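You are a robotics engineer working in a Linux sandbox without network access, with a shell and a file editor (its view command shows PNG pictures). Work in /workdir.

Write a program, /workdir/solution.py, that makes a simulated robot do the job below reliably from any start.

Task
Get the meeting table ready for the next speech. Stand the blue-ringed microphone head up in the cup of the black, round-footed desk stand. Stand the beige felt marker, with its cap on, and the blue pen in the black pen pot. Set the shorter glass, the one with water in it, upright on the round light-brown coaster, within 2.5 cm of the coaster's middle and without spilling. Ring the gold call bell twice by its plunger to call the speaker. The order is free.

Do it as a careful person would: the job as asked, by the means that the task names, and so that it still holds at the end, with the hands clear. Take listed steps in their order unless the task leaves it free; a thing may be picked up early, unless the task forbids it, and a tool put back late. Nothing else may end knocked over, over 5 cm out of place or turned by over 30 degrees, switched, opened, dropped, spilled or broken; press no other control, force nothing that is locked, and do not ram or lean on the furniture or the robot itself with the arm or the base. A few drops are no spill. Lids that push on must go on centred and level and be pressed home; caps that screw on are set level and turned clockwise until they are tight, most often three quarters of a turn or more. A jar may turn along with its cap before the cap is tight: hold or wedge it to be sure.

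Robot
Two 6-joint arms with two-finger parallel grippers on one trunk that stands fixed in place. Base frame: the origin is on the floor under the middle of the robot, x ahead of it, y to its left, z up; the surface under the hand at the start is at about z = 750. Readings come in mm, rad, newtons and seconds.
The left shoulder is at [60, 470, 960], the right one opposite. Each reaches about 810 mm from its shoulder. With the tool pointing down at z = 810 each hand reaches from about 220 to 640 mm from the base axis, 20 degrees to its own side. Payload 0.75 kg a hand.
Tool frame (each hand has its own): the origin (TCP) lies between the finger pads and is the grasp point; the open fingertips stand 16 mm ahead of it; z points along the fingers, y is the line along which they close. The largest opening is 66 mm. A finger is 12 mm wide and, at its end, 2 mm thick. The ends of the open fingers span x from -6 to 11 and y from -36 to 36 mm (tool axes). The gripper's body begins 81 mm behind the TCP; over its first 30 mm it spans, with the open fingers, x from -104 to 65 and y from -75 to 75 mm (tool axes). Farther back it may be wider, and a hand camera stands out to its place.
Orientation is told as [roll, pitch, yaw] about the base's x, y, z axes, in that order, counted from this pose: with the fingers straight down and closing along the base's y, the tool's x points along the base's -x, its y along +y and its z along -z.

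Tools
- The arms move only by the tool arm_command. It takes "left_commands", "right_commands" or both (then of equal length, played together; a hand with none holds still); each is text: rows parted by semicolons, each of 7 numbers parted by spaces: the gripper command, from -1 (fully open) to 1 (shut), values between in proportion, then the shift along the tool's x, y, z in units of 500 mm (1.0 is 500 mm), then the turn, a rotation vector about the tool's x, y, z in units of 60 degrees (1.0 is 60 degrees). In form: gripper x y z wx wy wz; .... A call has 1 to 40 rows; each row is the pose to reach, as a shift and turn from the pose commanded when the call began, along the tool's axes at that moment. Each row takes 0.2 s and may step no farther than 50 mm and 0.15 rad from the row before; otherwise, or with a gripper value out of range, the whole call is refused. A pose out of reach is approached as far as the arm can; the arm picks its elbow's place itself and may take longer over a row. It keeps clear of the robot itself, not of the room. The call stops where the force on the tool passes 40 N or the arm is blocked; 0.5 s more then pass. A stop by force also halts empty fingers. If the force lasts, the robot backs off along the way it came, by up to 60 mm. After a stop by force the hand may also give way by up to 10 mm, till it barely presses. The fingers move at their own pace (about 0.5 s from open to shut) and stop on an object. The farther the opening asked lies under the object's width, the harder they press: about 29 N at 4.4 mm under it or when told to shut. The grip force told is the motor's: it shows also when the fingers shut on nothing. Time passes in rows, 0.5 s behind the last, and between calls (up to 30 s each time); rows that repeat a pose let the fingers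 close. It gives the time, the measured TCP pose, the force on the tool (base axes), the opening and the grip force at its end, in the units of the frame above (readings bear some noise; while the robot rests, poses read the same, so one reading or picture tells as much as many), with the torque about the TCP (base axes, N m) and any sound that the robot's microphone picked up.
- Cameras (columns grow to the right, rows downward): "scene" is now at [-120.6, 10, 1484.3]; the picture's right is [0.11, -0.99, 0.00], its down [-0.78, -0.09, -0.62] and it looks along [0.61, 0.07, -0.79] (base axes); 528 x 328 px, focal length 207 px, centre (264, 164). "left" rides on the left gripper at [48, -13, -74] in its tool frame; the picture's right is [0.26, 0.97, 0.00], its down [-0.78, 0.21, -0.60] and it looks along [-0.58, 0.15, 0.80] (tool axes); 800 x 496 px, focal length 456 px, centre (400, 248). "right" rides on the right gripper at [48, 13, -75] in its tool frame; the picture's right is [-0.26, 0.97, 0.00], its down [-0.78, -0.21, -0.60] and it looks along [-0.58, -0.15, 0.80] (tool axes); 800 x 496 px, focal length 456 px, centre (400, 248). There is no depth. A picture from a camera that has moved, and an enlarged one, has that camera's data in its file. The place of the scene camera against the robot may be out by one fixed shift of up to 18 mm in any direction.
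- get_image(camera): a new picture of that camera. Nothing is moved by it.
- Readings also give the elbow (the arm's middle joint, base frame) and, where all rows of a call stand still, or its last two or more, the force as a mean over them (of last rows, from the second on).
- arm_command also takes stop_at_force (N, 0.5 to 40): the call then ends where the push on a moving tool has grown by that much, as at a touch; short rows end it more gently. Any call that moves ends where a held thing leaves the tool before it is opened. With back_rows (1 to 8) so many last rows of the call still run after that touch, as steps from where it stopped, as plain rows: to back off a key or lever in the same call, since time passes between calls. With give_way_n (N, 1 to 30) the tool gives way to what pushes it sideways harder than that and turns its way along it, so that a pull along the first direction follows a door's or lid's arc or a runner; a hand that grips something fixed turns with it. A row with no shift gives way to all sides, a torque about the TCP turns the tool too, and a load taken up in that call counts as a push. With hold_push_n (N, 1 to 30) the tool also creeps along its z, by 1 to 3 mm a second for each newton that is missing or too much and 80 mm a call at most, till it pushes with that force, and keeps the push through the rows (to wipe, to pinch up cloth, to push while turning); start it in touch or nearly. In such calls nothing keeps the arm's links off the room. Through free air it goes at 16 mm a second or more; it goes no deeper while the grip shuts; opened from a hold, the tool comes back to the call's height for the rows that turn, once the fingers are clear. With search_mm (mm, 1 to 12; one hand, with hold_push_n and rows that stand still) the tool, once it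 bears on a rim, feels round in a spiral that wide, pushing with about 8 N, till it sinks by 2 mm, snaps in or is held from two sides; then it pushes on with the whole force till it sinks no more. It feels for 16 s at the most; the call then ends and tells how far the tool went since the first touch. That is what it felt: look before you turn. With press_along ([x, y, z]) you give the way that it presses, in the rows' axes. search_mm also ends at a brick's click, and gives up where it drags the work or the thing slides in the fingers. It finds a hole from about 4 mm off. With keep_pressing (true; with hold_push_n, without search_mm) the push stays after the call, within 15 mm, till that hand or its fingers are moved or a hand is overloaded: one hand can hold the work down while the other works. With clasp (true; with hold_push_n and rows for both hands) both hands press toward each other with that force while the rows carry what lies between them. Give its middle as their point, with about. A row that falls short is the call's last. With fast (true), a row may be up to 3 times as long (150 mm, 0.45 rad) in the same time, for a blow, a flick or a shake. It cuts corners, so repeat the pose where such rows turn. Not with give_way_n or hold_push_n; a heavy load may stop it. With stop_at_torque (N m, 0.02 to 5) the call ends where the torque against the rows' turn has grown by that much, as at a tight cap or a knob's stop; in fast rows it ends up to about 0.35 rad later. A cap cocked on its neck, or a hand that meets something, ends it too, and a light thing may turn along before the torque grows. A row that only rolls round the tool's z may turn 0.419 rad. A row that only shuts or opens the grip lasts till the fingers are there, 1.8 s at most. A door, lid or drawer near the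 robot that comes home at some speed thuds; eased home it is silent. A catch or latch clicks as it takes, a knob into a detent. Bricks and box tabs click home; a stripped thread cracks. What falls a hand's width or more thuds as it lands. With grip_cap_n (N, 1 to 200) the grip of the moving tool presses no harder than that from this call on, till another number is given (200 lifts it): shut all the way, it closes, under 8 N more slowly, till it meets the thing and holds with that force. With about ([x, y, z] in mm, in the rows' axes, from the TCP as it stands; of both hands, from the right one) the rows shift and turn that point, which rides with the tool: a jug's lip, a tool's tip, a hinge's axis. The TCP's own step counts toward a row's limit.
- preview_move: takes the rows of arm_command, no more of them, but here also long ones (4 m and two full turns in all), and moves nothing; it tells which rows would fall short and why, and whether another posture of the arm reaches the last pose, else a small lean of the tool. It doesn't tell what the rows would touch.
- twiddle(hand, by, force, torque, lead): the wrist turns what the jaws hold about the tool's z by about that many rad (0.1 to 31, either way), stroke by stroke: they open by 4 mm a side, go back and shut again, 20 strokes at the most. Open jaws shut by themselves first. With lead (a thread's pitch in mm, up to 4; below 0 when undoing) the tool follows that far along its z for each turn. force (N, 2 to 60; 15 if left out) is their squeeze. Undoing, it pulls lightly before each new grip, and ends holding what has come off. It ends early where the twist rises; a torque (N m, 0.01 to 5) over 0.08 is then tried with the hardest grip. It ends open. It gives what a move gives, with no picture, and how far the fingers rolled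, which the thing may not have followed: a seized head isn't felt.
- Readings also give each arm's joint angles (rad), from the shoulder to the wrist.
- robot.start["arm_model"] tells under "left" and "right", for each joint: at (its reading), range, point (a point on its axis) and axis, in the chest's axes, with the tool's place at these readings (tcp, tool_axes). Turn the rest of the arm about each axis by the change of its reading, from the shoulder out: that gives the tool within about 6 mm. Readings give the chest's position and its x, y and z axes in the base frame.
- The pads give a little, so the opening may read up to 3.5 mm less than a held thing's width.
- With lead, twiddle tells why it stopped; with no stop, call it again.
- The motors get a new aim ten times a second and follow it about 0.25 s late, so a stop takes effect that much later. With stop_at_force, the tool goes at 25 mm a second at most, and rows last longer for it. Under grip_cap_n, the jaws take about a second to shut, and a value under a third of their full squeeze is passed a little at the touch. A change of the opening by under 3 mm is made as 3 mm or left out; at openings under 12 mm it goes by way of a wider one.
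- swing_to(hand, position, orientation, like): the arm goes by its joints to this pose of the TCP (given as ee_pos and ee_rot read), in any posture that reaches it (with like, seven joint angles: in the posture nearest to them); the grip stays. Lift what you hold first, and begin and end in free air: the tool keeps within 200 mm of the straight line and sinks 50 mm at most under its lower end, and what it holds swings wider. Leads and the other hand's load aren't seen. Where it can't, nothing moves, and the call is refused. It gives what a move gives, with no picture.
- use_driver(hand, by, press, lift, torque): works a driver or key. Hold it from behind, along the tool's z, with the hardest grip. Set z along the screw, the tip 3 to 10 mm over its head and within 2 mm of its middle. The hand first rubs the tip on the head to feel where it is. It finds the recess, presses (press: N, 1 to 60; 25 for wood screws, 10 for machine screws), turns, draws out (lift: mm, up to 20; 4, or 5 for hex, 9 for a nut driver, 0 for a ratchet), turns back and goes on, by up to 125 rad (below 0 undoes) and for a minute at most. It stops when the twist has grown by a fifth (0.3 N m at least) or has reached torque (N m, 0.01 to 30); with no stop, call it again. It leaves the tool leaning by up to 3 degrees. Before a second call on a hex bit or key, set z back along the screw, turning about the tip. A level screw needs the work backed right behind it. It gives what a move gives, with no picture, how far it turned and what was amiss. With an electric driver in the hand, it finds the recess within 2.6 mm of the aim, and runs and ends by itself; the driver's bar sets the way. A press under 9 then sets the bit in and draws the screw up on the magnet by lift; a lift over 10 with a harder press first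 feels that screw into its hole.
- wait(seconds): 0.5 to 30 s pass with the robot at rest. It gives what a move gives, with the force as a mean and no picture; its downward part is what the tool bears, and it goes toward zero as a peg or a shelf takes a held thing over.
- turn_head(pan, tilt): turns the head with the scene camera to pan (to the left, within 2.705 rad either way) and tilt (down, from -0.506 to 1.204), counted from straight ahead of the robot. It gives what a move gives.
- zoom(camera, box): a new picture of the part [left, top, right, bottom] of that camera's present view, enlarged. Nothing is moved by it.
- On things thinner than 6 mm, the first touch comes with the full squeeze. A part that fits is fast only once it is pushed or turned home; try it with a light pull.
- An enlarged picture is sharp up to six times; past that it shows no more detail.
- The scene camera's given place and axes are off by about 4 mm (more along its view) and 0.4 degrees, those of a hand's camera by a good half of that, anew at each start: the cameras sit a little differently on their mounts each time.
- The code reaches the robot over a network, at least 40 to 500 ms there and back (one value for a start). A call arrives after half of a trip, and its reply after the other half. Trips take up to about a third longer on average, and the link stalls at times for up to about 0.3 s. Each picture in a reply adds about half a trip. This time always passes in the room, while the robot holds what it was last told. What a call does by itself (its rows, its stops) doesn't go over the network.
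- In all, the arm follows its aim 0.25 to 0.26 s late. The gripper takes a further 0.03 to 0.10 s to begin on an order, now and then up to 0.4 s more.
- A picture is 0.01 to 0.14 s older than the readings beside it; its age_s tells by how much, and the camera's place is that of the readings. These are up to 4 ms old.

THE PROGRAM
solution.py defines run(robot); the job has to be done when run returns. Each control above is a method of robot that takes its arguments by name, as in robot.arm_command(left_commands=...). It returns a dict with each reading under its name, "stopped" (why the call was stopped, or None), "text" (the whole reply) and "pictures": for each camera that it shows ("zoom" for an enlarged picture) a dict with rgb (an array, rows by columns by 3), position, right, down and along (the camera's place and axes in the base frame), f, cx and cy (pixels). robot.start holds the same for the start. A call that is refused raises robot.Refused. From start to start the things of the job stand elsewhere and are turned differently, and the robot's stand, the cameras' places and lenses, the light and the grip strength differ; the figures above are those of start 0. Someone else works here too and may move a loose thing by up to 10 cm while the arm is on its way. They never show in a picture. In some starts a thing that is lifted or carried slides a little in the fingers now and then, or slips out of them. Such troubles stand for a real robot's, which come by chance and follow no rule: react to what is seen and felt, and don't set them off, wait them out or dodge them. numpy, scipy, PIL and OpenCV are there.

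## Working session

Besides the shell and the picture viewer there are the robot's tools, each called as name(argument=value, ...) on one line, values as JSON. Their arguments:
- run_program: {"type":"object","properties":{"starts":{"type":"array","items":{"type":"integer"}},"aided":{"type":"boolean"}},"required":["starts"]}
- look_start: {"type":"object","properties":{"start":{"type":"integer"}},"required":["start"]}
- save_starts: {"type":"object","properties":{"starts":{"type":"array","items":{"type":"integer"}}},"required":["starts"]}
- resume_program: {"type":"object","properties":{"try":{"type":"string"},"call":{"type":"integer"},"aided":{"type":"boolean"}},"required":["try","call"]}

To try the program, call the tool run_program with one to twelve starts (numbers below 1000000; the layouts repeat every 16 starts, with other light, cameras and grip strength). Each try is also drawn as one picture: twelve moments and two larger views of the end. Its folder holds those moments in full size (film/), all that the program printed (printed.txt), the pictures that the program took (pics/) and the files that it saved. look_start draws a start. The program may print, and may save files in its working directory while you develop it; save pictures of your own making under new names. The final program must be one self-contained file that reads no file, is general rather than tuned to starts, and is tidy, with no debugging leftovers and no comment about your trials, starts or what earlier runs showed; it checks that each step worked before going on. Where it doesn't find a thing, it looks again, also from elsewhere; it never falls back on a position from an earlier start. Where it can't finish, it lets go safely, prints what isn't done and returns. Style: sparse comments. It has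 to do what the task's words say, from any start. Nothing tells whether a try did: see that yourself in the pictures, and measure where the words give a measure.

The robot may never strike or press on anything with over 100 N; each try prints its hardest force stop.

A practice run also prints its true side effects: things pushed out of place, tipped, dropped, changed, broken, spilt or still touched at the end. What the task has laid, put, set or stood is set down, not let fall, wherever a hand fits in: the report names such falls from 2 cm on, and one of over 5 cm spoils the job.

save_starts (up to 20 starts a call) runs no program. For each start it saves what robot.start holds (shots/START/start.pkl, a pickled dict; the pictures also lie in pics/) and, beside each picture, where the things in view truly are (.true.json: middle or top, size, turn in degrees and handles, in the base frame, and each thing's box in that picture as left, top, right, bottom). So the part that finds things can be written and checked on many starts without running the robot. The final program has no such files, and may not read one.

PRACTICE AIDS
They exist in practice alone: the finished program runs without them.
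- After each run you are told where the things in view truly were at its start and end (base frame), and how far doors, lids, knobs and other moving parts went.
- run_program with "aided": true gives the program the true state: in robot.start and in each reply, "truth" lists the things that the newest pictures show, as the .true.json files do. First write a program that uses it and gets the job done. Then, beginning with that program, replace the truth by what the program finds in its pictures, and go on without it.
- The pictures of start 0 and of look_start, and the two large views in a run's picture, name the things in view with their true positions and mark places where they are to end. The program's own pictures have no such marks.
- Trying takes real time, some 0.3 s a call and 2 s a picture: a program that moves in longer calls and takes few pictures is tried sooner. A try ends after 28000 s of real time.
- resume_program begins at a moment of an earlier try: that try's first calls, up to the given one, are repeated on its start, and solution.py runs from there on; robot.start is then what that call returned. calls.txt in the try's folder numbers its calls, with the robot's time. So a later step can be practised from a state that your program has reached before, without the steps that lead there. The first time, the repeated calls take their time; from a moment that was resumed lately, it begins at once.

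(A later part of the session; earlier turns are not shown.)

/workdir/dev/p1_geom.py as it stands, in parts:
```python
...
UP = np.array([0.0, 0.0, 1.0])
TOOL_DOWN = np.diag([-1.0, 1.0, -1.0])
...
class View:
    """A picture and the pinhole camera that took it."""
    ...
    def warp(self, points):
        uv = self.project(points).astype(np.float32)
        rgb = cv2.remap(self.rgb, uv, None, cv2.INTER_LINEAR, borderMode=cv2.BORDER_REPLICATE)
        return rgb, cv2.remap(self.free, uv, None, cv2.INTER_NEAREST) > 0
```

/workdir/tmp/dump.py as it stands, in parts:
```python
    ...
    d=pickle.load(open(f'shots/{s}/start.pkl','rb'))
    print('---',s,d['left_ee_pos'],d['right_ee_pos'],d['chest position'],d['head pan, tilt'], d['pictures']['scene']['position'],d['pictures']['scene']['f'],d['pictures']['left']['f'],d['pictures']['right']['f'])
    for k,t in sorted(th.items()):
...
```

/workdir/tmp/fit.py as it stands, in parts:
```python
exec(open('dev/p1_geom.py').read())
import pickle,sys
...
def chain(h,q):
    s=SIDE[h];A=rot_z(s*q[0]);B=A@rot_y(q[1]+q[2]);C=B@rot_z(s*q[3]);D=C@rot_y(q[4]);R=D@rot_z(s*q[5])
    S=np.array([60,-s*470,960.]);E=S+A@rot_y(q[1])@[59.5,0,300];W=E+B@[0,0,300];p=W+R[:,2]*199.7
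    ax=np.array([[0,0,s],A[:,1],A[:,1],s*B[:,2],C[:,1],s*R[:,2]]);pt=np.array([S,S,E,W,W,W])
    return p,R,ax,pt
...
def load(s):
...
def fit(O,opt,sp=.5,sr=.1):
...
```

```bash
cd /workdir; d=$(ls -d runs/* | tail -1); echo $d; cat $d/out.txt | sed 's/  */ /g; s/None \[\]//' | cut -c1-170
```

```text
runs/004_start0
no ik (0, -38, 0)
-1 66.0 0.0
-0.5 49.9 0.1
0 33.0 0.0
0.5 16.9 0.0
0.8 6.0 0.1
1 0.0 22.9
friction
1 0.4 cmd 20.51 meas 20.70 lag [-0.16 0.18 0.72 0.27 -0.02 -0.4 ]
1 0.4 cmd 20.91 meas 21.15 lag [-0.1 0.24 0.66 -0.14 -0.02 -0.04]
1 0.4 cmd 21.31 meas 21.53 lag [-0.11 0.21 0.62 0.47 -0.01 -0.54]
1 0.4 cmd 21.71 meas 21.93 lag [-0.09 0.21 0.61 0.1 0.01 -0.24]
1 0.4 cmd 22.11 meas 22.25 lag [-0.02 0.14 0.53 -0.37 0.04 0.25]
1 0.4 cmd 22.51 meas 22.84 lag [ 0. 0.32 0.39 -0.27 0.4 0.17]
1 -0.4 cmd 22.11 meas 22.85 lag [ 0. 0.73 0.39 -0.05 0.28 0.03]
1 -0.4 cmd 21.71 meas 22.86 lag [-0.03 1.15 0.4 -0.02 0.14 -0.02]
1 -0.4 cmd 21.31 meas 22.88 lag [ 0.01 1.57 0.29 -0.49 0.28 0.33]
1 -0.4 cmd 20.91 meas 22.84 lag [-0.04 1.92 0.36 0.25 0.15 -0.28]
1 -0.4 cmd 20.51 meas 22.77 lag [-0.02 2.25 0.36 0.33 0.28 -0.44]
1 -0.4 cmd 20.11 meas 22.41 lag [ 0.04 2.29 0.41 0.16 0.18 -0.23]
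1 -0.4 cmd 19.71 meas 22.06 lag [ 0.01 2.35 0.29 0.26 0.36 -0.3 ]
1 -0.4 cmd 19.31 meas 21.73 lag [-0.02 2.41 0.25 0.3 0.34 -0.35]
1 -0.4 cmd 18.91 meas 21.29 lag [-0.03 2.38 0.26 0.37 0.24 -0.48]
1 -0.4 cmd 18.51 meas 20.79 lag [-0.02 2.27 0.26 0.32 0.29 -0.38]
1 0.1 cmd 18.61 meas 20.77 lag [-0.03 2.15 0.22 0.32 0.35 -0.38]
1 0.1 cmd 18.71 meas 20.76 lag [-0.03 2.04 0.19 0.33 0.39 -0.39]
1 0.1 cmd 18.81 meas 20.74 lag [-0.04 1.93 0.21 0.34 0.28 -0.41]
1 2 cmd 20.81 meas 20.92 lag [-0.02 0.11 0.23 -0.1 0.18 -0.09]
1 0.1 cmd 20.91 meas 21.00 lag [-0.02 0.08 0.24 -0.1 -0.02 -0.1 ]
1 0.1 cmd 21.01 meas 21.24 lag [-0.02 0.23 0.21 -0.1 -0.12 -0.1 ]
1 0.1 cmd 21.11 meas 21.52 lag [-0.02 0.4 0.2 -0.12 0.31 -0.08]
wait [-0. 0.47 0.09 -0.13 0.35 -0.06]
wait [-0. 0.49 0.1 -0.13 0.32 -0.06]
0 0.1 cmd 14.64 meas 14.55 lag [-0.09 0.49 0.09 -0.14 0.32 -0.04]
0 0.1 cmd 14.74 meas 14.55 lag [-0.19 0.52 0.07 -0.14 0.31 -0.04]
0 0.1 cmd 14.84 meas 14.76 lag [-0.08 0.49 0.07 -0.33 0.34 0.33]
0 0.1 cmd 14.94 meas 14.99 lag [ 0.05 0.53 0.06 -0.54 0.37 0.72]
0 0.1 cmd 15.04 meas 14.96 lag [-0.08 0.59 0.02 0.17 0.19 -0.36]
0 0.1 cmd 15.14 meas 15.01 lag [-0.13 0.56 0.11 0.08 0.07 -0.18]
0 0.1 cmd 15.24 meas 15.03 lag [-0.2 0.59 0.1 0.15 0.11 -0.33]
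0 -0.1 cmd 15.14 meas 15.07 lag [-0.07 0.57 0.13 0.12 0.1 -0.27]
0 -0.1 cmd 15.04 meas 15.07 lag [ 0.03 0.57 0.16 0.12 0.07 -0.26]
0 -0.1 cmd 14.94 meas 15.06 lag [ 0.12 0.56 0.19 0.13 0.04 -0.28]
0 -0.1 cmd 14.84 meas 14.91 lag [ 0.07 0.59 0.19 0.27 0.01 -0.55]
0 -0.1 cmd 14.74 meas 14.81 lag [ 0.07 0.62 0.11 0.26 0.01 -0.53]
0 -0.1 cmd 14.64 meas 14.68 lag [ 0.04 0.6 0.22 0.38 -0.14 -0.5 ]
0 -0.1 cmd 14.54 meas 14.55 lag [ 0.02 0.62 0.25 0.4 -0.19 -0.52]
0 -0.1 cmd 14.44 meas 14.53 lag [ 0.09 0.61 0.26 -0.02 0.16 -0.01]
0 -0.1 cmd 14.34 meas 14.40 lag [ 0.06 0.56 0.28 0.3 0.36 -0.36]
wait [ 0.03 0.57 0.32 0.28 0.2 -0.32]
wait [ 0.01 0.6 0.28 0.3 0.2 -0.36]
2 0.25 cmd 109.49 meas 109.46 lag [-0.07 0.67 -0.03 0.49 0.03 -0.71]
2 0.25 cmd 109.74 meas 109.68 lag [ 0.02 0.68 -0.07 -0.01 -0.2 -0.28]
2 0.25 cmd 109.99 meas 110.25 lag [-0.04 0.69 0.26 0.09 -0.39 -0.21]
2 0.25 cmd 110.24 meas 110.27 lag [-0.06 0.67 0.03 -0.04 -0.1 -0.12]
2 0.25 cmd 110.49 meas 110.61 lag [-0.04 0.72 0.12 0.34 -0.2 -0.44]
2 0.25 cmd 110.74 meas 110.74 lag [-0.06 0.72 0. 0.19 -0.22 -0.43]
2 -0.25 cmd 110.49 meas 110.75 lag [-0.04 0.73 0.26 0.15 0.16 -0.38]
2 -0.25 cmd 110.24 meas 110.75 lag [-0.05 0.74 0.5 0.17 0.04 -0.41]
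2 -0.25 cmd 109.99 meas 110.73 lag [-0.06 0.7 0.73 0.18 -0.01 -0.42]
2 -0.25 cmd 109.74 meas 110.34 lag [-0.07 0.73 0.6 0.19 0.17 -0.44]
2 -0.25 cmd 109.49 meas 110.04 lag [ 0. 0.75 0.55 -0.13 0.16 -0.08]
2 -0.25 cmd 109.24 meas 109.69 lag [ 0.02 0.76 0.45 -0.14 0.27 -0.06]
2 -0.25 cmd 108.99 meas 109.58 lag [ 0.01 0.74 0.58 -0.13 0.23 -0.07]
2 -0.25 cmd 108.74 meas 109.25 lag [ 0. 0.72 0.5 -0.12 0.36 -0.09]
wait [ 0. 0.74 0.38 -0.11 0.35 -0.09]
wait [ 0.01 0.76 0.28 -0.12 0.37 -0.08]
touch
108.5 cmd [ 520. -380. 778.] meas [ 519.3 -380.1 777.1] F [4.6, 1.5, 5.3] 
109.3 cmd [ 520. -380. 775.5] meas [ 518.8 -380. 773.6] F [3.0, 1.2, 6.5] 
110.2 cmd [ 520. -380. 773.] meas [ 518.8 -380.4 771.6] F [3.8, 0.7, 6.0] 
111.1 cmd [ 520. -380. 770.5] meas [ 518.8 -380.1 768.6] F [3.7, 1.8, 6.2] 
112.2 cmd [ 520. -380. 768.] meas [ 518.3 -380.4 767. ] F [-1.1, 0.2, 9.6] 
113.0 cmd [ 520. -380. 765.5] meas [ 518.4 -380.5 766.8] F [-5.0, -0.8, 17.0] 
113.9 cmd [ 520. -380. 763.] meas [ 518.5 -380.5 766.7] F [-8.1, -1.0, 21.0] 
114.8 cmd [ 520. -380. 760.5] meas [ 518.7 -380.6 766.5] F [-13.5, -3.6, 28.0] 
115.6 cmd [ 520. -380. 758.] meas [ 518.8 -380.7 766.5] F [-13.7, -3.9, 32.3] 
116.8 cmd [ 520. -380. 755.5] meas [ 518.8 -381. 767.4] F [-3.3, 0.1, 1.0] stopped in row 1 (right hand): the force on the tool passed its limit at 44 N (the readings are
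117.7 cmd [ 520. -380. 753.] meas [ 518.9 -381. 767.5] F [-4.5, -0.4, 4.4] None ['stops so far: 1, the hardest at 44 N']
118.8 cmd [ 520. -380. 750.5] meas [ 519.7 -381. 767.4] F [-4.5, -1.8, 8.7] None ['stops so far: 1, the hardest at 44 N']
119.6 cmd [ 520. -380. 748.] meas [ 520.1 -381.1 767.3] F [-8.3, -4.0, 12.7] None ['stops so far: 1, the hardest at 44 N']
120.5 cmd [ 520. -380. 753.] meas [ 520.1 -381.2 767.2] F [-7.2, -2.9, 5.0] None ['stops so far: 1, the hardest at 44 N']
121.3 cmd [ 520. -380. 758.] meas [ 520. -381.1 767.4] F [1.5, -0.2, -3.2] None ['stops so far: 1, the hardest at 44 N']
122.2 cmd [ 520. -380. 763.] meas [ 518. -381.6 767.4] F [5.1, 0.2, -7.7] None ['stops so far: 1, the hardest at 44 N']
123.0 cmd [ 520. -380. 768.] meas [ 515.3 -381.7 767.6] F [6.4, 0.4, -10.6] None ['stops so far: 1, the hardest at 44 N']
123.9 cmd [ 520. -380. 773.] meas [ 515.5 -381.6 773.2] F [6.9, 1.5, -10.1] None ['stops so far: 1, the hardest at 44 N']
124.8 cmd [ 520. -380. 778.] meas [ 515.3 -381.5 777.6] F [7.1, -0.3, -10.1] None ['stops so far: 1, the hardest at 44 N']
125.6 cmd [ 520. -380. 783.] meas [ 515.5 -381.5 782.9] F [5.4, 0.6, -9.7] None ['stops so far: 1, the hardest at 44 N']
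126.5 cmd [ 520. -380. 788.] meas [ 515. -381.4 786.6] F [5.7, 1.4, -8.6] None ['stops so far: 1, the hardest at 44 N']
127.6 cmd [ 520. -380. 808.] meas [ 513.2 -381.7 806. ] F [-0.9, -0.2, -9.5] None ['stops so far: 1, the hardest at 44 N']
stop
129.2 cmd [ 520. -380. 738.] meas [ 517.8 -380.8 806.8] F [-2.1, -0.5, -1.8] stopped in row 5 (right hand): the force on the tool changed by as much as was asked; the com
130.3 cmd [ 520. -380. 738.] meas [ 517.9 -380.8 806.8] F [-2.2, -0.7, -1.6] None ['stops so far: 1, the hardest at 44 N']
131.5 cmd [ 520. -380. 818.] meas [ 514. -381.1 874.5] F [-1.9, -0.2, -9.4] None ['stops so far: 1, the hardest at 44 N']
bell
135.9 cmd [ 642.91 -104.43 840.96] meas [ 641.8 -106.3 836.3] F [7.0, 3.6, 5.6] None ['stops so far: 1, the hardest at 44 N']
137.3 cmd [ 642.91 -104.43 838.46] meas [ 641.4 -106.7 831.7] F [-0.1, -0.8, 5.0] None ['stops so far: 1, the hardest at 44 N']
138.1 cmd [ 642.91 -104.43 835.96] meas [ 641.9 -106.3 830.6] F [6.4, 3.8, 5.5] None ['stops so far: 1, the hardest at 44 N']
139.0 cmd [ 642.91 -104.43 833.46] meas [ 641.9 -106. 827.5] F [5.2, 3.7, 4.9] None ['stops so far: 1, the hardest at 44 N']
139.9 cmd [ 642.91 -104.43 830.96] meas [ 642.4 -105.9 826.8] F [4.7, 3.1, 6.9] None ['stops so far: 1, the hardest at 44 N']
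140.7 cmd [ 642.91 -104.43 828.46] meas [ 642.4 -105.9 824.3] F [1.9, 1.4, 5.8] None ['stops so far: 1, the hardest at 44 N']
141.6 cmd [ 642.91 -104.43 825.96] meas [ 642.5 -105.8 822.5] F [-1.3, -1.2, 6.6] None ['heard: click', 'stops so far: 1, the hardest at 44 N']
142.4 cmd [ 642.91 -104.43 823.46] meas [ 642.5 -105.9 820.5] F [-1.8, -2.3, 7.9] None ['stops so far: 1, the hardest at 44 N']
143.3 cmd [ 642.91 -104.43 820.96] meas [ 642.9 -105.5 820.2] F [4.8, 3.1, 7.2] None ['stops so far: 1, the hardest at 44 N']
144.1 cmd [ 642.91 -104.43 818.46] meas [ 643.3 -105.3 819.9] F [2.4, 1.1, 9.4] None ['stops so far: 1, the hardest at 44 N']
145.0 cmd [ 642.91 -104.43 815.96] meas [ 644.3 -104.7 819.7] F [5.6, 3.4, 10.1] None ['stops so far: 1, the hardest at 44 N']
145.8 cmd [ 642.91 -104.43 813.46] meas [ 644.5 -104.5 819.6] F [-5.0, -2.8, 11.3] None ['stops so far: 1, the hardest at 44 N']
146.7 cmd [ 642.91 -104.43 810.96] meas [ 645. -104.3 819.5] F [-9.4, -5.6, 12.8] None ['stops so far: 1, the hardest at 44 N']
148.5 cmd [ 642.91 -104.43 860.96] meas [ 634.8 -110.2 817.3] F [-3.2, -1.2, -8.7] None ['stops so far: 1, the hardest at 44 N']
149.6 cmd [ 642.91 -104.43 810.96] meas [ 642. -106.1 808.4] F [1.2, 1.8, 11.0] None ['heard: click', 'stops so far: 1, the hardest at 44 N']
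150.6 cmd [ 642.91 -104.43 860.96] meas [ 634.4 -110.5 817.6] F [-4.5, -2.5, -7.7] None ['stops so far: 1, the hardest at 44 N']
151.7 cmd [ 642.91 -104.43 910.96] meas [ 637.3 -108.4 868.6] F [-2.7, -1.7, -9.7] None ['stops so far: 1, the hardest at 44 N']
```

```bash
cd /workdir; grep -h stopped runs/004_start0/out.txt | cut -c90-700; python3 -c "
import pickle,numpy as np,cv2
s,L=pickle.load(open('runs/004_start0/log.pkl','rb'))
I=[l[2]['pictures']['zoom']['rgb'] for l in L if l[0]=='grip']
I=[(255*(i/255)**.6).astype(np.uint8) for i in I]
I.append(cv2.resize([l for l in L if l[0]=='bell'][0][2]['pictures']['right']['rgb'],(528,328)))
I+=[cv2.resize(l[2]['pictures']['right']['rgb'],(528,328)) for l in L if l[0]=='fing']
print(len(I))
cv2.imwrite('tmp/m.png',np.vstack([np.hstack(I[i*3:i*3+3]) for i in range(5)])[...,::-1])
"
```

```text
n row 1 (right hand): the force on the tool passed its limit at 44 N (the readings are from after the stop); the commanded pose is now the measured one ['stops so far: 1, the hardest at 44 N', 'stopped in row 1 (right hand): the force on the tool passed its limit at 44 N (the readings are from after the stop); the commanded pose is now the measured one']
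 row 5 (right hand): the force on the tool changed by as much as was asked; the commanded pose now lies on the row's line, as far along as the tool got ['stops so far: 1, the hardest at 44 N', "stopped in row 5 (right hand): the force on the tool changed by as much as was asked; the commanded pose now lies on the row's line, as far along as the tool got"]
15
```

View /workdir/tmp/m.png

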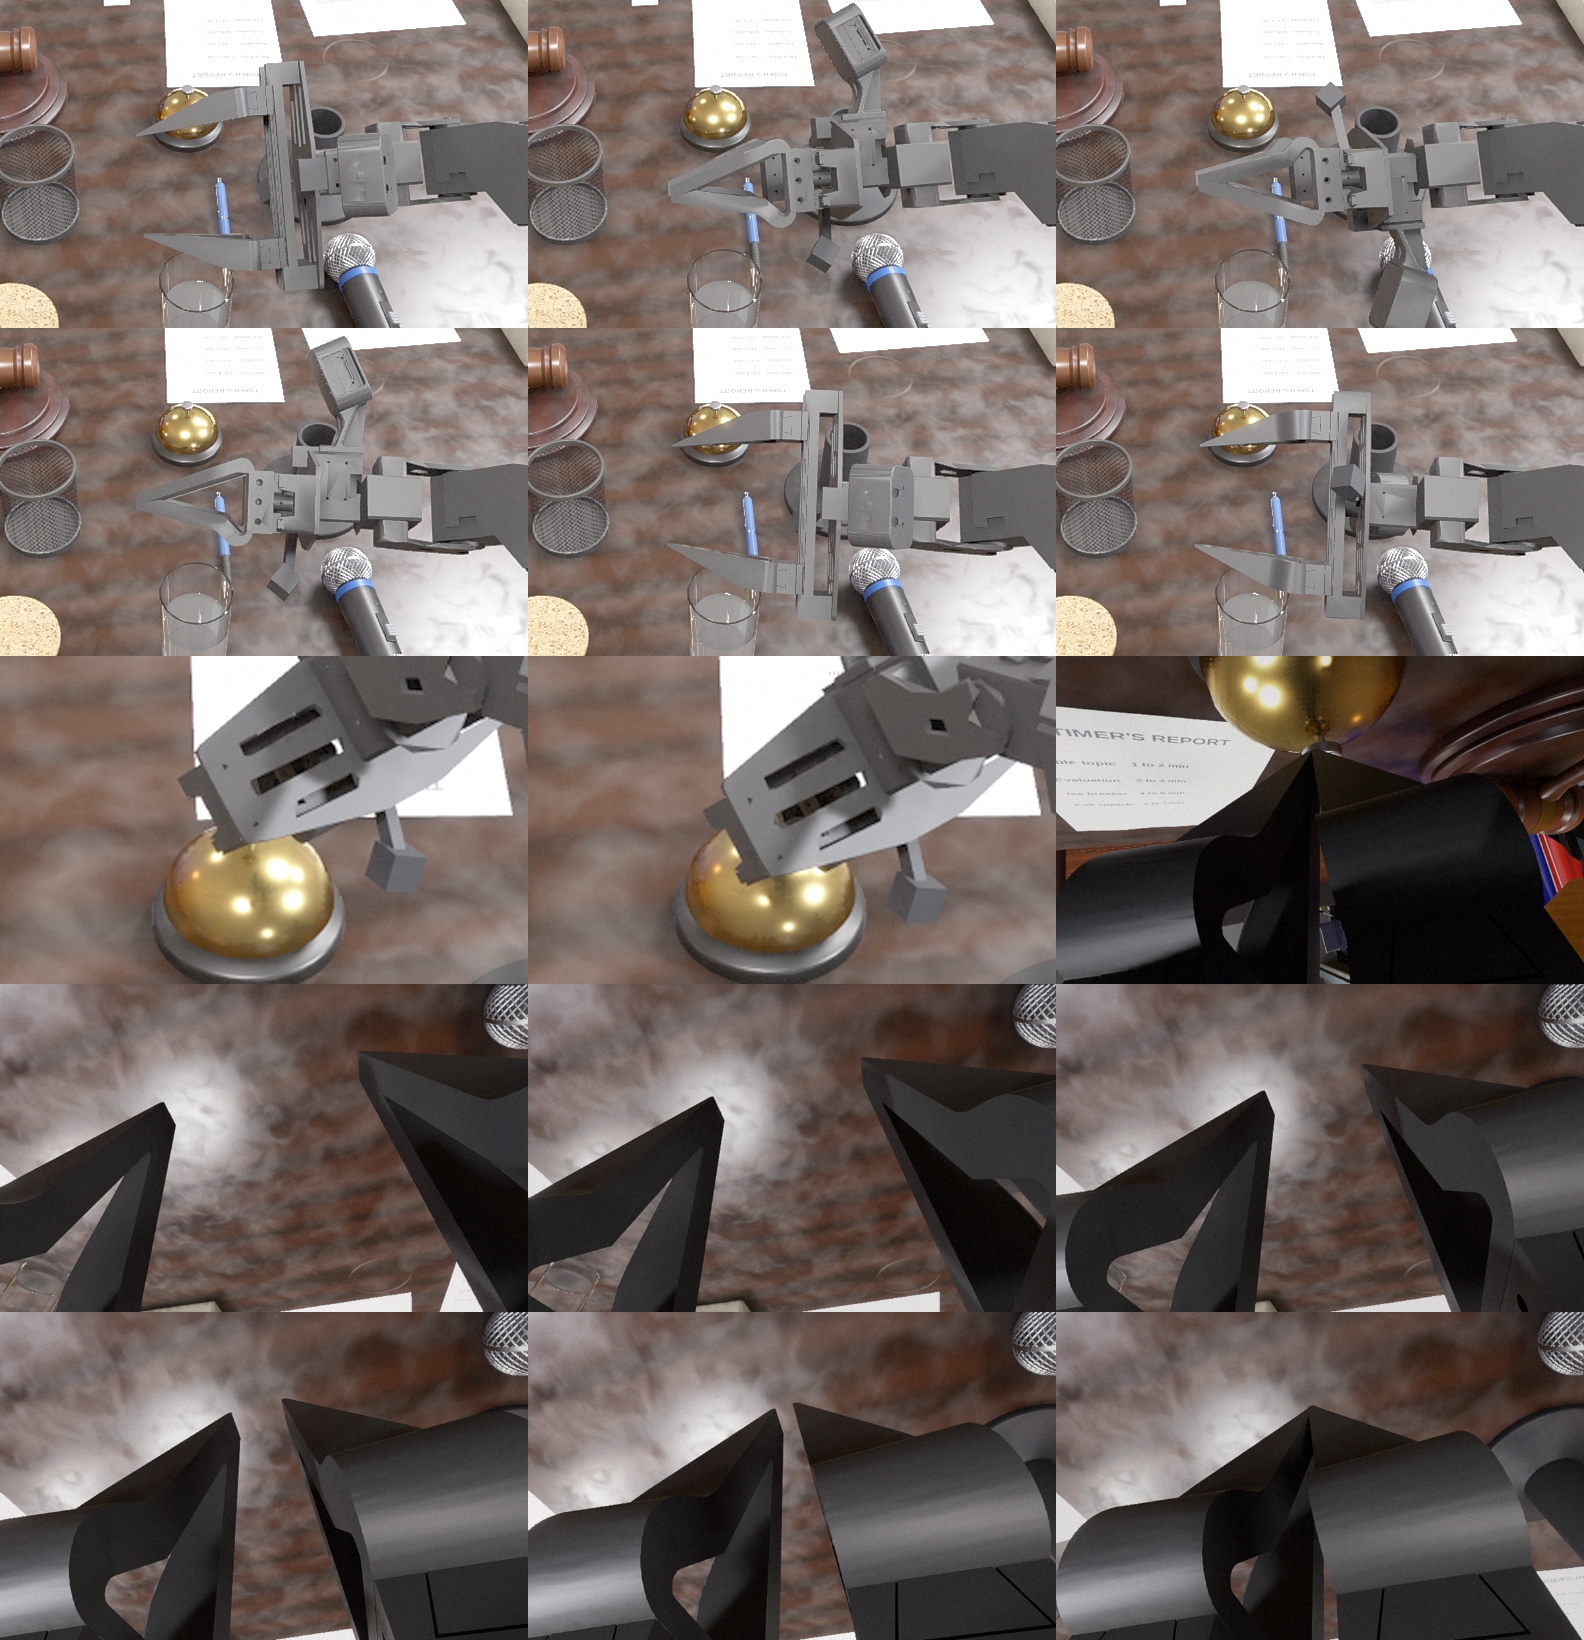

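```bash
cd /workdir; cat > tmp/t.py <<'E'
exec(open('dev/p1_geom.py').read())
import pickle
s,L=pickle.load(open('runs/004_start0/log.pkl','rb'))
G=[l for l in L if l[0]=='grip'];out=[]
for k,ax,off in [(1,0,0),(3,0,0),(5,1,0),(4,1,0)]:
    l=G[k];v=View(l[2]['pictures']['zoom']);r=l[3]
    p=np.array(r['right_ee_pos']);R=Rotation.from_euler('xyz',r['right_ee_rot']).as_matrix()@TOOL_DOWN
    a,z=np.meshgrid(np.arange(-130,110,1/3),np.arange(-230,40,1/3),indexing='ij')
    im,_=v.warp(p+a[...,None]*R[:,ax]+z[...,None]*R[:,2]);im=(255*(im/255)**.6).astype(np.uint8)
    for t in range(-120,110,20): cv2.line(im,(0,(t+130)*3),(900,(t+130)*3),(0,255,0) if t==0 else (255,255,0),1);cv2.putText(im,str(t),(770,(t+130)*3),0,.5,(255,0,0),2)
    for t in range(-220,40,20): cv2.line(im,((t+230)*3,0),((t+230)*3,900),(0,255,0) if t==0 else (255,255,0),1);cv2.putText(im,str(t),((t+230)*3,15),0,.5,(255,0,0),2)
    out.append(im);print(R.T@(v.eye-p))
cv2.imwrite('tmp/m.png',np.vstack([np.hstack(out[:2]),np.hstack(out[2:])])[...,::-1])
E
python3 tmp/t.py
```

```text
[-24.03313109 615.80233903  17.78841924]
[ 5.68319622e-01  6.14003091e+02 -5.51760076e+01]
[613.42622393  -2.39882018 -53.87358779]
[-613.89048249    7.13724754  -54.871807  ]
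```

View /workdir/tmp/m.png

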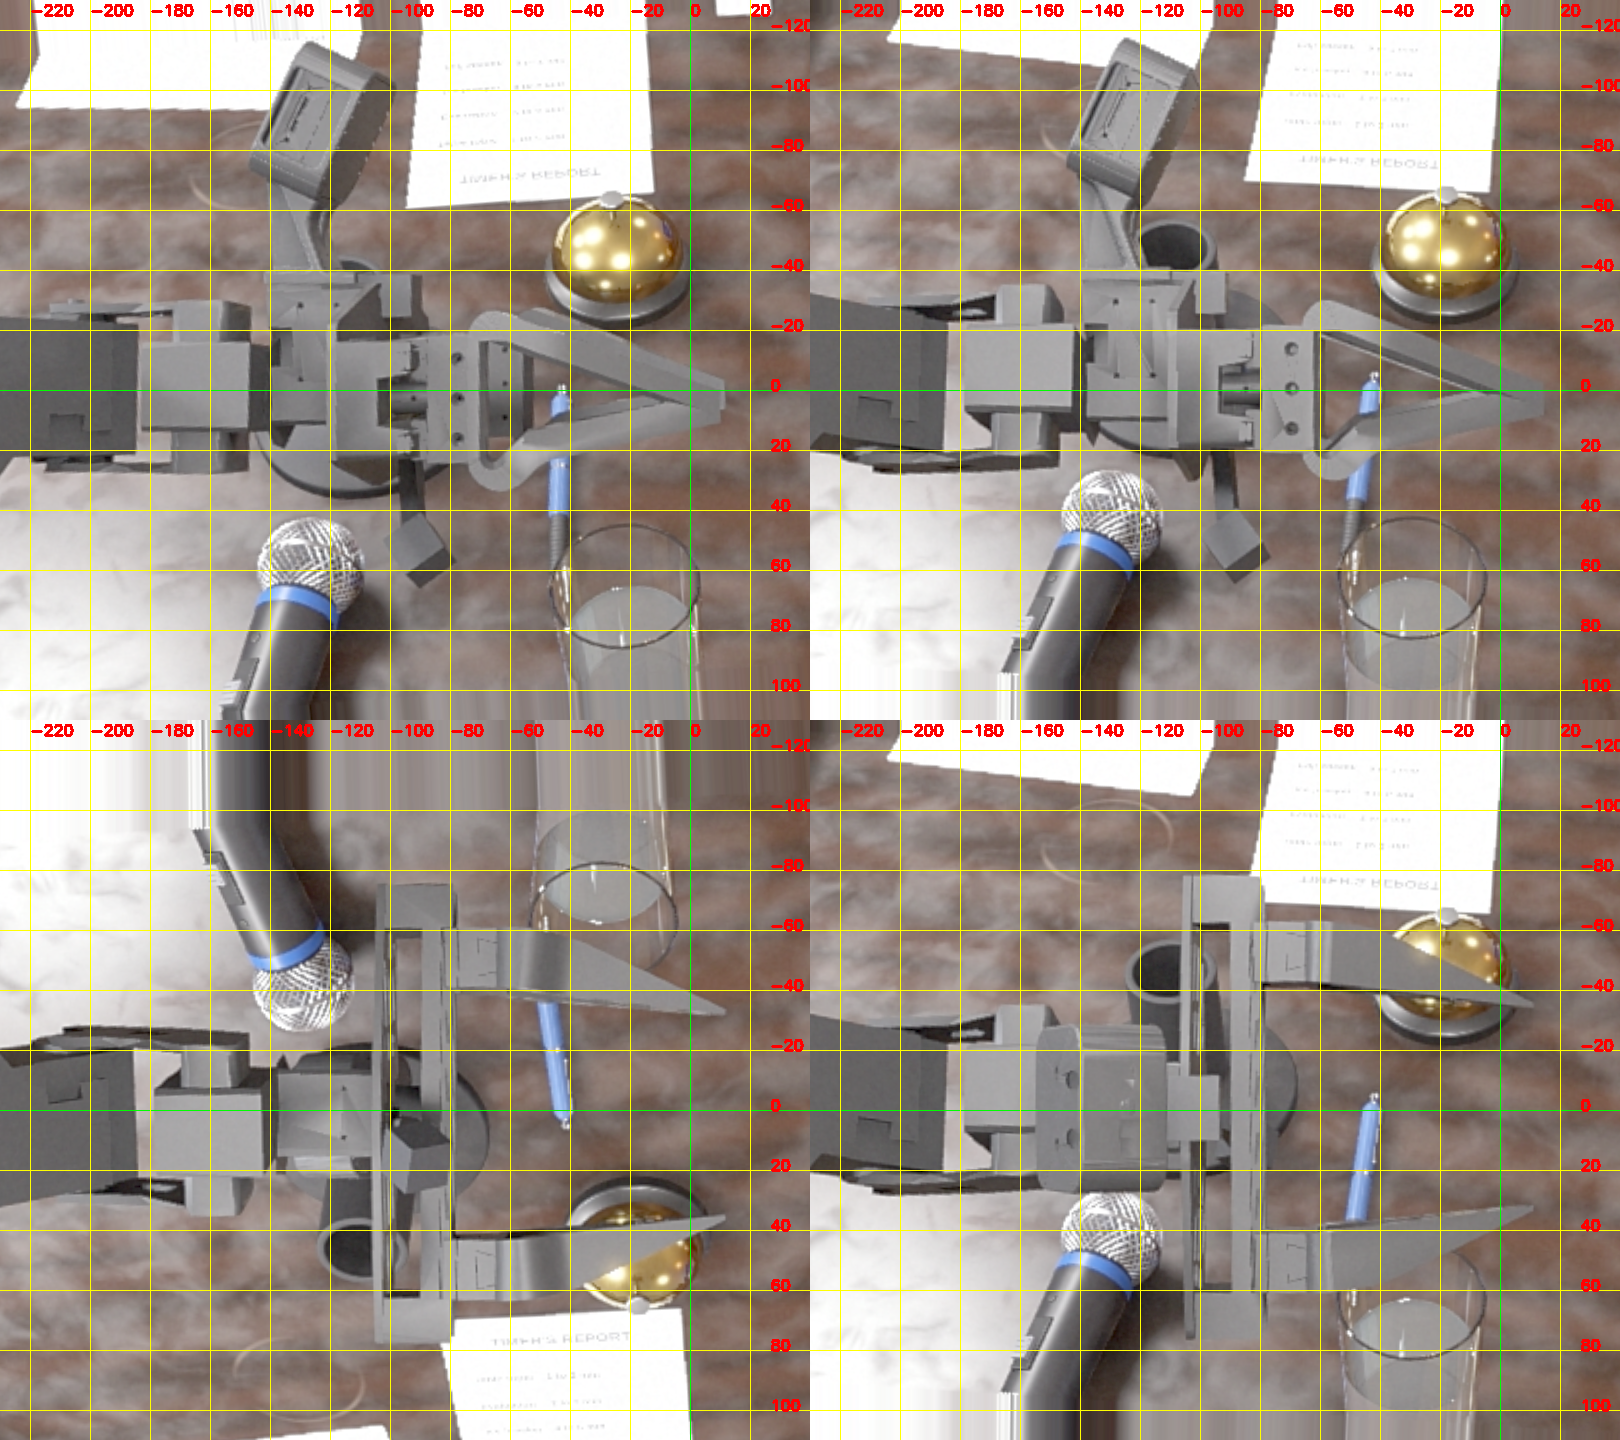

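```bash
cd /workdir; cat > tmp/lag.py <<'E'
exec(open('tmp/fit.py').read().split("def basis")[0])
import glob
def tauf(h,q):
    p,R,ax,pt=chain(h,q);S,E,W=pt[1],pt[2],pt[3]
    ms=[(1,(S+E)/2,.8),(2,(E+W)/2,.6),(5,W+R@[-10,0,70],.8)]
    return np.array([sum(m*9.8e-3*np.cross(c-pt[j],-UP)@ax[j] for k,c,m in ms if k>=j) for j in range(6)])
D=[]
for n,f in enumerate(sorted(glob.glob('runs/003_*/log.pkl'))):
    s,L=pickle.load(open(f,'rb'));prev={}
    for l in L:
        if l[0]!='cal':continue
        h=l[1];q=np.array(l[3][h+'_joint angles'])[[0,1,3,4,5,6]]
        if h in prev: D.append((np.degrees(l[4]-prev[h]),np.degrees(q-l[4]),tauf(h,q),n*2+(h=='left')))
        prev[h]=l[4]
d,lag,tau,n=map(np.array,zip(*D))
for j in range(6):
    for sg in(1,-1):
        k=d[:,j]*sg>3.5;A=np.c_[np.ones(k.sum()),tau[k,j]];c=np.linalg.lstsq(A,lag[k,j],rcond=None)[0];r=lag[k,j]-A@c
        print(j,sg,k.sum(),c.round(3),'sd',r.std().round(2),'tau',tau[k,j].min().round(2),tau[k,j].max().round(2),np.array([r[n[k]==i].mean() for i in range(8)]) if j in(1,2) else '')
s,L=pickle.load(open('runs/003_start1/log.pkl','rb'))
for l in L[:5]: print({k:v for k,v in l[2]['pictures'][l[1]].items() if k in('f','cx','cy')})
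print(L[1][2]['taken'], L[-1][2]['text'][:300])
E
python3 tmp/lag.py
```

```text
0 1 43 [-0.14  0.  ] sd 0.07 tau 0.0 0.0 
0 -1 47 [0.14 0.  ] sd 0.06 tau 0.0 0.0 
1 1 41 [-0.33  0.1 ] sd 0.1 tau 5.05 8.1 [-0.    0.04 -0.03  0.02 -0.01 -0.01  0.07 -0.06]
1 -1 48 [0.71 0.28] sd 0.09 tau 2.27 7.82 [ 0.04  0.01  0.04 -0.09 -0.03  0.07 -0.07  0.02]
2 1 51 [-0.1   0.04] sd 0.15 tau 2.81 3.4 [-0.02 -0.14 -0.07 -0.11  0.06  0.13  0.08  0.06]
2 -1 43 [-0.25  0.3 ] sd 0.21 tau 3.06 3.5 [-0.05 -0.05  0.12  0.17  0.04 -0.11 -0.19  0.02]
3 1 43 [-0.1   0.65] sd 0.22 tau -0.2 0.13 
3 -1 46 [0.11 1.05] sd 0.19 tau -0.09 0.3 
4 1 44 [-0.15  0.16] sd 0.19 tau -0.1 0.24 
4 -1 49 [ 0.24 -0.24] sd 0.18 tau -0.16 0.32 
5 1 47 [-0.28 -0.01] sd 0.22 tau -0.05 0.05 
5 -1 55 [ 0.15 -3.4 ] sd 0.22 tau -0.04 0.05 
{'f': 212.5, 'cx': 264.0, 'cy': 164.0}
{'f': 1249.2, 'cx': 529.2, 'cy': 253.1}
{'f': 1248.9, 'cx': 529.1, 'cy': 87.6}
{'f': 1248.9, 'cx': 529.1, 'cy': -77.6}
{'f': 1250.6, 'cx': 218.4, 'cy': 253.2}Traceback (most recent call last):
  File "/workdir/tmp/lag.py", line 22, in <module>
    print(L[1][2]['taken'], L[-1][2]['text'][:300])
          ~~~~~~~^^^^^^^^^
KeyError: 'taken'
```

```bash
cd /workdir; ls -la . dev tmp runs; cat dev/p1_geom.py
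```

```text
.:
total 40
drwxr-xr-x  8 agent agent 4096 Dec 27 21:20 .
drwxr-xr-x 22 root  root  4096 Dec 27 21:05 ..
drwxr-xr-x  2 agent agent 4096 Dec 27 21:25 dev
drwxr-xr-x  2 agent agent 4096 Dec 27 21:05 pics
drwxr-xr-x  8 agent agent 4096 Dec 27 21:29 runs
drwxr-xr-x 18 agent agent 4096 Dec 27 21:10 shots
-rw-r--r--  1 agent agent 4839 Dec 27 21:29 solution.py
drwxr-xr-x  3 agent agent 4096 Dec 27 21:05 start0
drwxr-xr-x  2 agent agent 4096 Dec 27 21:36 tmp

dev:
total 16
drwxr-xr-x 2 agent agent 4096 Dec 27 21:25 .
drwxr-xr-x 8 agent agent 4096 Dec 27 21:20 ..
-rw-r--r-- 1 agent agent 3787 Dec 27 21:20 explore2.py
-rw-r--r-- 1 agent agent 2529 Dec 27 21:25 p1_geom.py

runs:
total 32
drwxr-xr-x 8 agent agent 4096 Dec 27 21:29 .
drwxr-xr-x 8 agent agent 4096 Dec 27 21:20 ..
drwxr-xr-x 4 agent agent 4096 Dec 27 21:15 002_start0
drwxr-xr-x 4 agent agent 4096 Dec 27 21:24 003_start1
drwxr-xr-x 4 agent agent 4096 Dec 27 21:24 003_start2
drwxr-xr-x 4 agent agent 4096 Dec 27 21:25 003_start3
drwxr-xr-x 4 agent agent 4096 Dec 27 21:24 003_start6
drwxr-xr-x 4 agent agent 4096 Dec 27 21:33 004_start0

tmp:
total 11480
drwxr-xr-x 2 agent agent    4096 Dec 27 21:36 .
drwxr-xr-x 8 agent agent    4096 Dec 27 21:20 ..
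-rw-r--r-- 1 agent agent  736282 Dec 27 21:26 cal_003_start1.pkl
-rw-r--r-- 1 agent agent  725396 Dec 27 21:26 cal_003_start2.pkl
-rw-r--r-- 1 agent agent  706507 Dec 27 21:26 cal_003_start3.pkl
-rw-r--r-- 1 agent agent  685742 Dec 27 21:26 cal_003_start6.pkl
-rw-r--r-- 1 agent agent     676 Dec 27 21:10 dump.py
-rw-r--r-- 1 agent agent    3629 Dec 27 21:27 fit.py
-rw-r--r-- 1 agent agent    2045 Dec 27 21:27 fit2.py
-rw-r--r-- 1 agent agent    1052 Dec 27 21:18 kin.py
-rw-r--r-- 1 agent agent    1219 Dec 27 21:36 lag.py
-rw-r--r-- 1 agent agent 2837194 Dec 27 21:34 m.png
-rw-r--r-- 1 agent agent 1228392 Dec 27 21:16 m2.png
-rw-r--r-- 1 agent agent 3961825 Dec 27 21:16 m3.png
-rw-r--r-- 1 agent agent     419 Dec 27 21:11 mont.py
-rw-r--r-- 1 agent agent  806232 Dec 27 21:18 ref.png
-rw-r--r-- 1 agent agent    1904 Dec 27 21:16 reg0.py
-rw-r--r-- 1 agent agent    2965 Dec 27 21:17 reg1.py
-rw-r--r-- 1 agent agent    1380 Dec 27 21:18 reg2.py
-rw-r--r-- 1 agent agent    3974 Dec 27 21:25 reg3.py
-rw-r--r-- 1 agent agent     990 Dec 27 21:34 t.py
import copy
import itertools

import cv2
import numpy as np
from scipy import ndimage, optimize
from scipy.spatial.transform import Rotation

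TABLE = 750.0
UP = np.array([0.0, 0.0, 1.0])
TOOL_DOWN = np.diag([-1.0, 1.0, -1.0])
SIDE = {"left": -1, "right": 1}
DEG = np.pi / 180


def unit(v):
    v = np.asarray(v, float)
    return v / np.linalg.norm(v, axis=-1, keepdims=True)


def turn(v):
    return Rotation.from_rotvec(v).as_matrix()


def turn_vector(R):
    return Rotation.from_matrix(R).as_rotvec()


def rot_z(a):
    c, s = np.cos(a), np.sin(a)
    return np.array([[c, -s, 0], [s, c, 0], [0, 0, 1.0]])


def rot_y(a):
    c, s = np.cos(a), np.sin(a)
    return np.array([[c, 0, s], [0, 1.0, 0], [-s, 0, c]])


def heading(a):
    return np.array([np.cos(a), np.sin(a), 0.0])


def across(axis):
    a = unit(np.cross(axis, [1.0, 0, 0] if abs(axis[0]) < 0.8 else [0, 1.0, 0]))
    return a, np.cross(axis, a)


def blur(a, sigma):
    return cv2.GaussianBlur(a, (0, 0), sigma)


def disc(r):
    return cv2.getStructuringElement(cv2.MORPH_ELLIPSE, (2 * r + 1, 2 * r + 1))


class View:
    """A picture and the pinhole camera that took it."""

    def __init__(self, picture):
        self.rgb = np.ascontiguousarray(picture["rgb"])
        self.eye = np.array(picture["position"], float)
        axes = np.array([picture["right"], picture["down"], picture["along"]]).T
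        self.R = Rotation.from_matrix(axes).as_matrix()
        self.f = float(picture["f"])
        self.centre = np.array([picture["cx"], picture["cy"]]) - 0.5
        self.free = np.ones(self.rgb.shape[:2], np.uint8)

    def at(self, eye, R):
        v = copy.copy(self)
        v.eye, v.R = eye, R
        return v

    def nudged(self, d):
        return self.at(self.eye + d[:3], turn(d[3:]) @ self.R)

    def project(self, points):
        q = (points - self.eye) @ self.R
        uv = self.f * q[..., :2] / np.maximum(q[..., 2:], 1.0) + self.centre
        return np.where(q[..., 2:] > 1.0, uv, -1e4)

    def rays(self, uv):
        xy = (np.asarray(uv, float) - self.centre) / self.f
        return np.concatenate([xy, np.ones(xy.shape[:-1] + (1,))], -1) @ self.R.T

    def on_level(self, uv, z):
        r = self.rays(uv)
        return self.eye + r * (z - self.eye[2]) / r[..., 2:]

    def warp(self, points):
        uv = self.project(points).astype(np.float32)
        rgb = cv2.remap(self.rgb, uv, None, cv2.INTER_LINEAR, borderMode=cv2.BORDER_REPLICATE)
        return rgb, cv2.remap(self.free, uv, None, cv2.INTER_NEAREST) > 0
```

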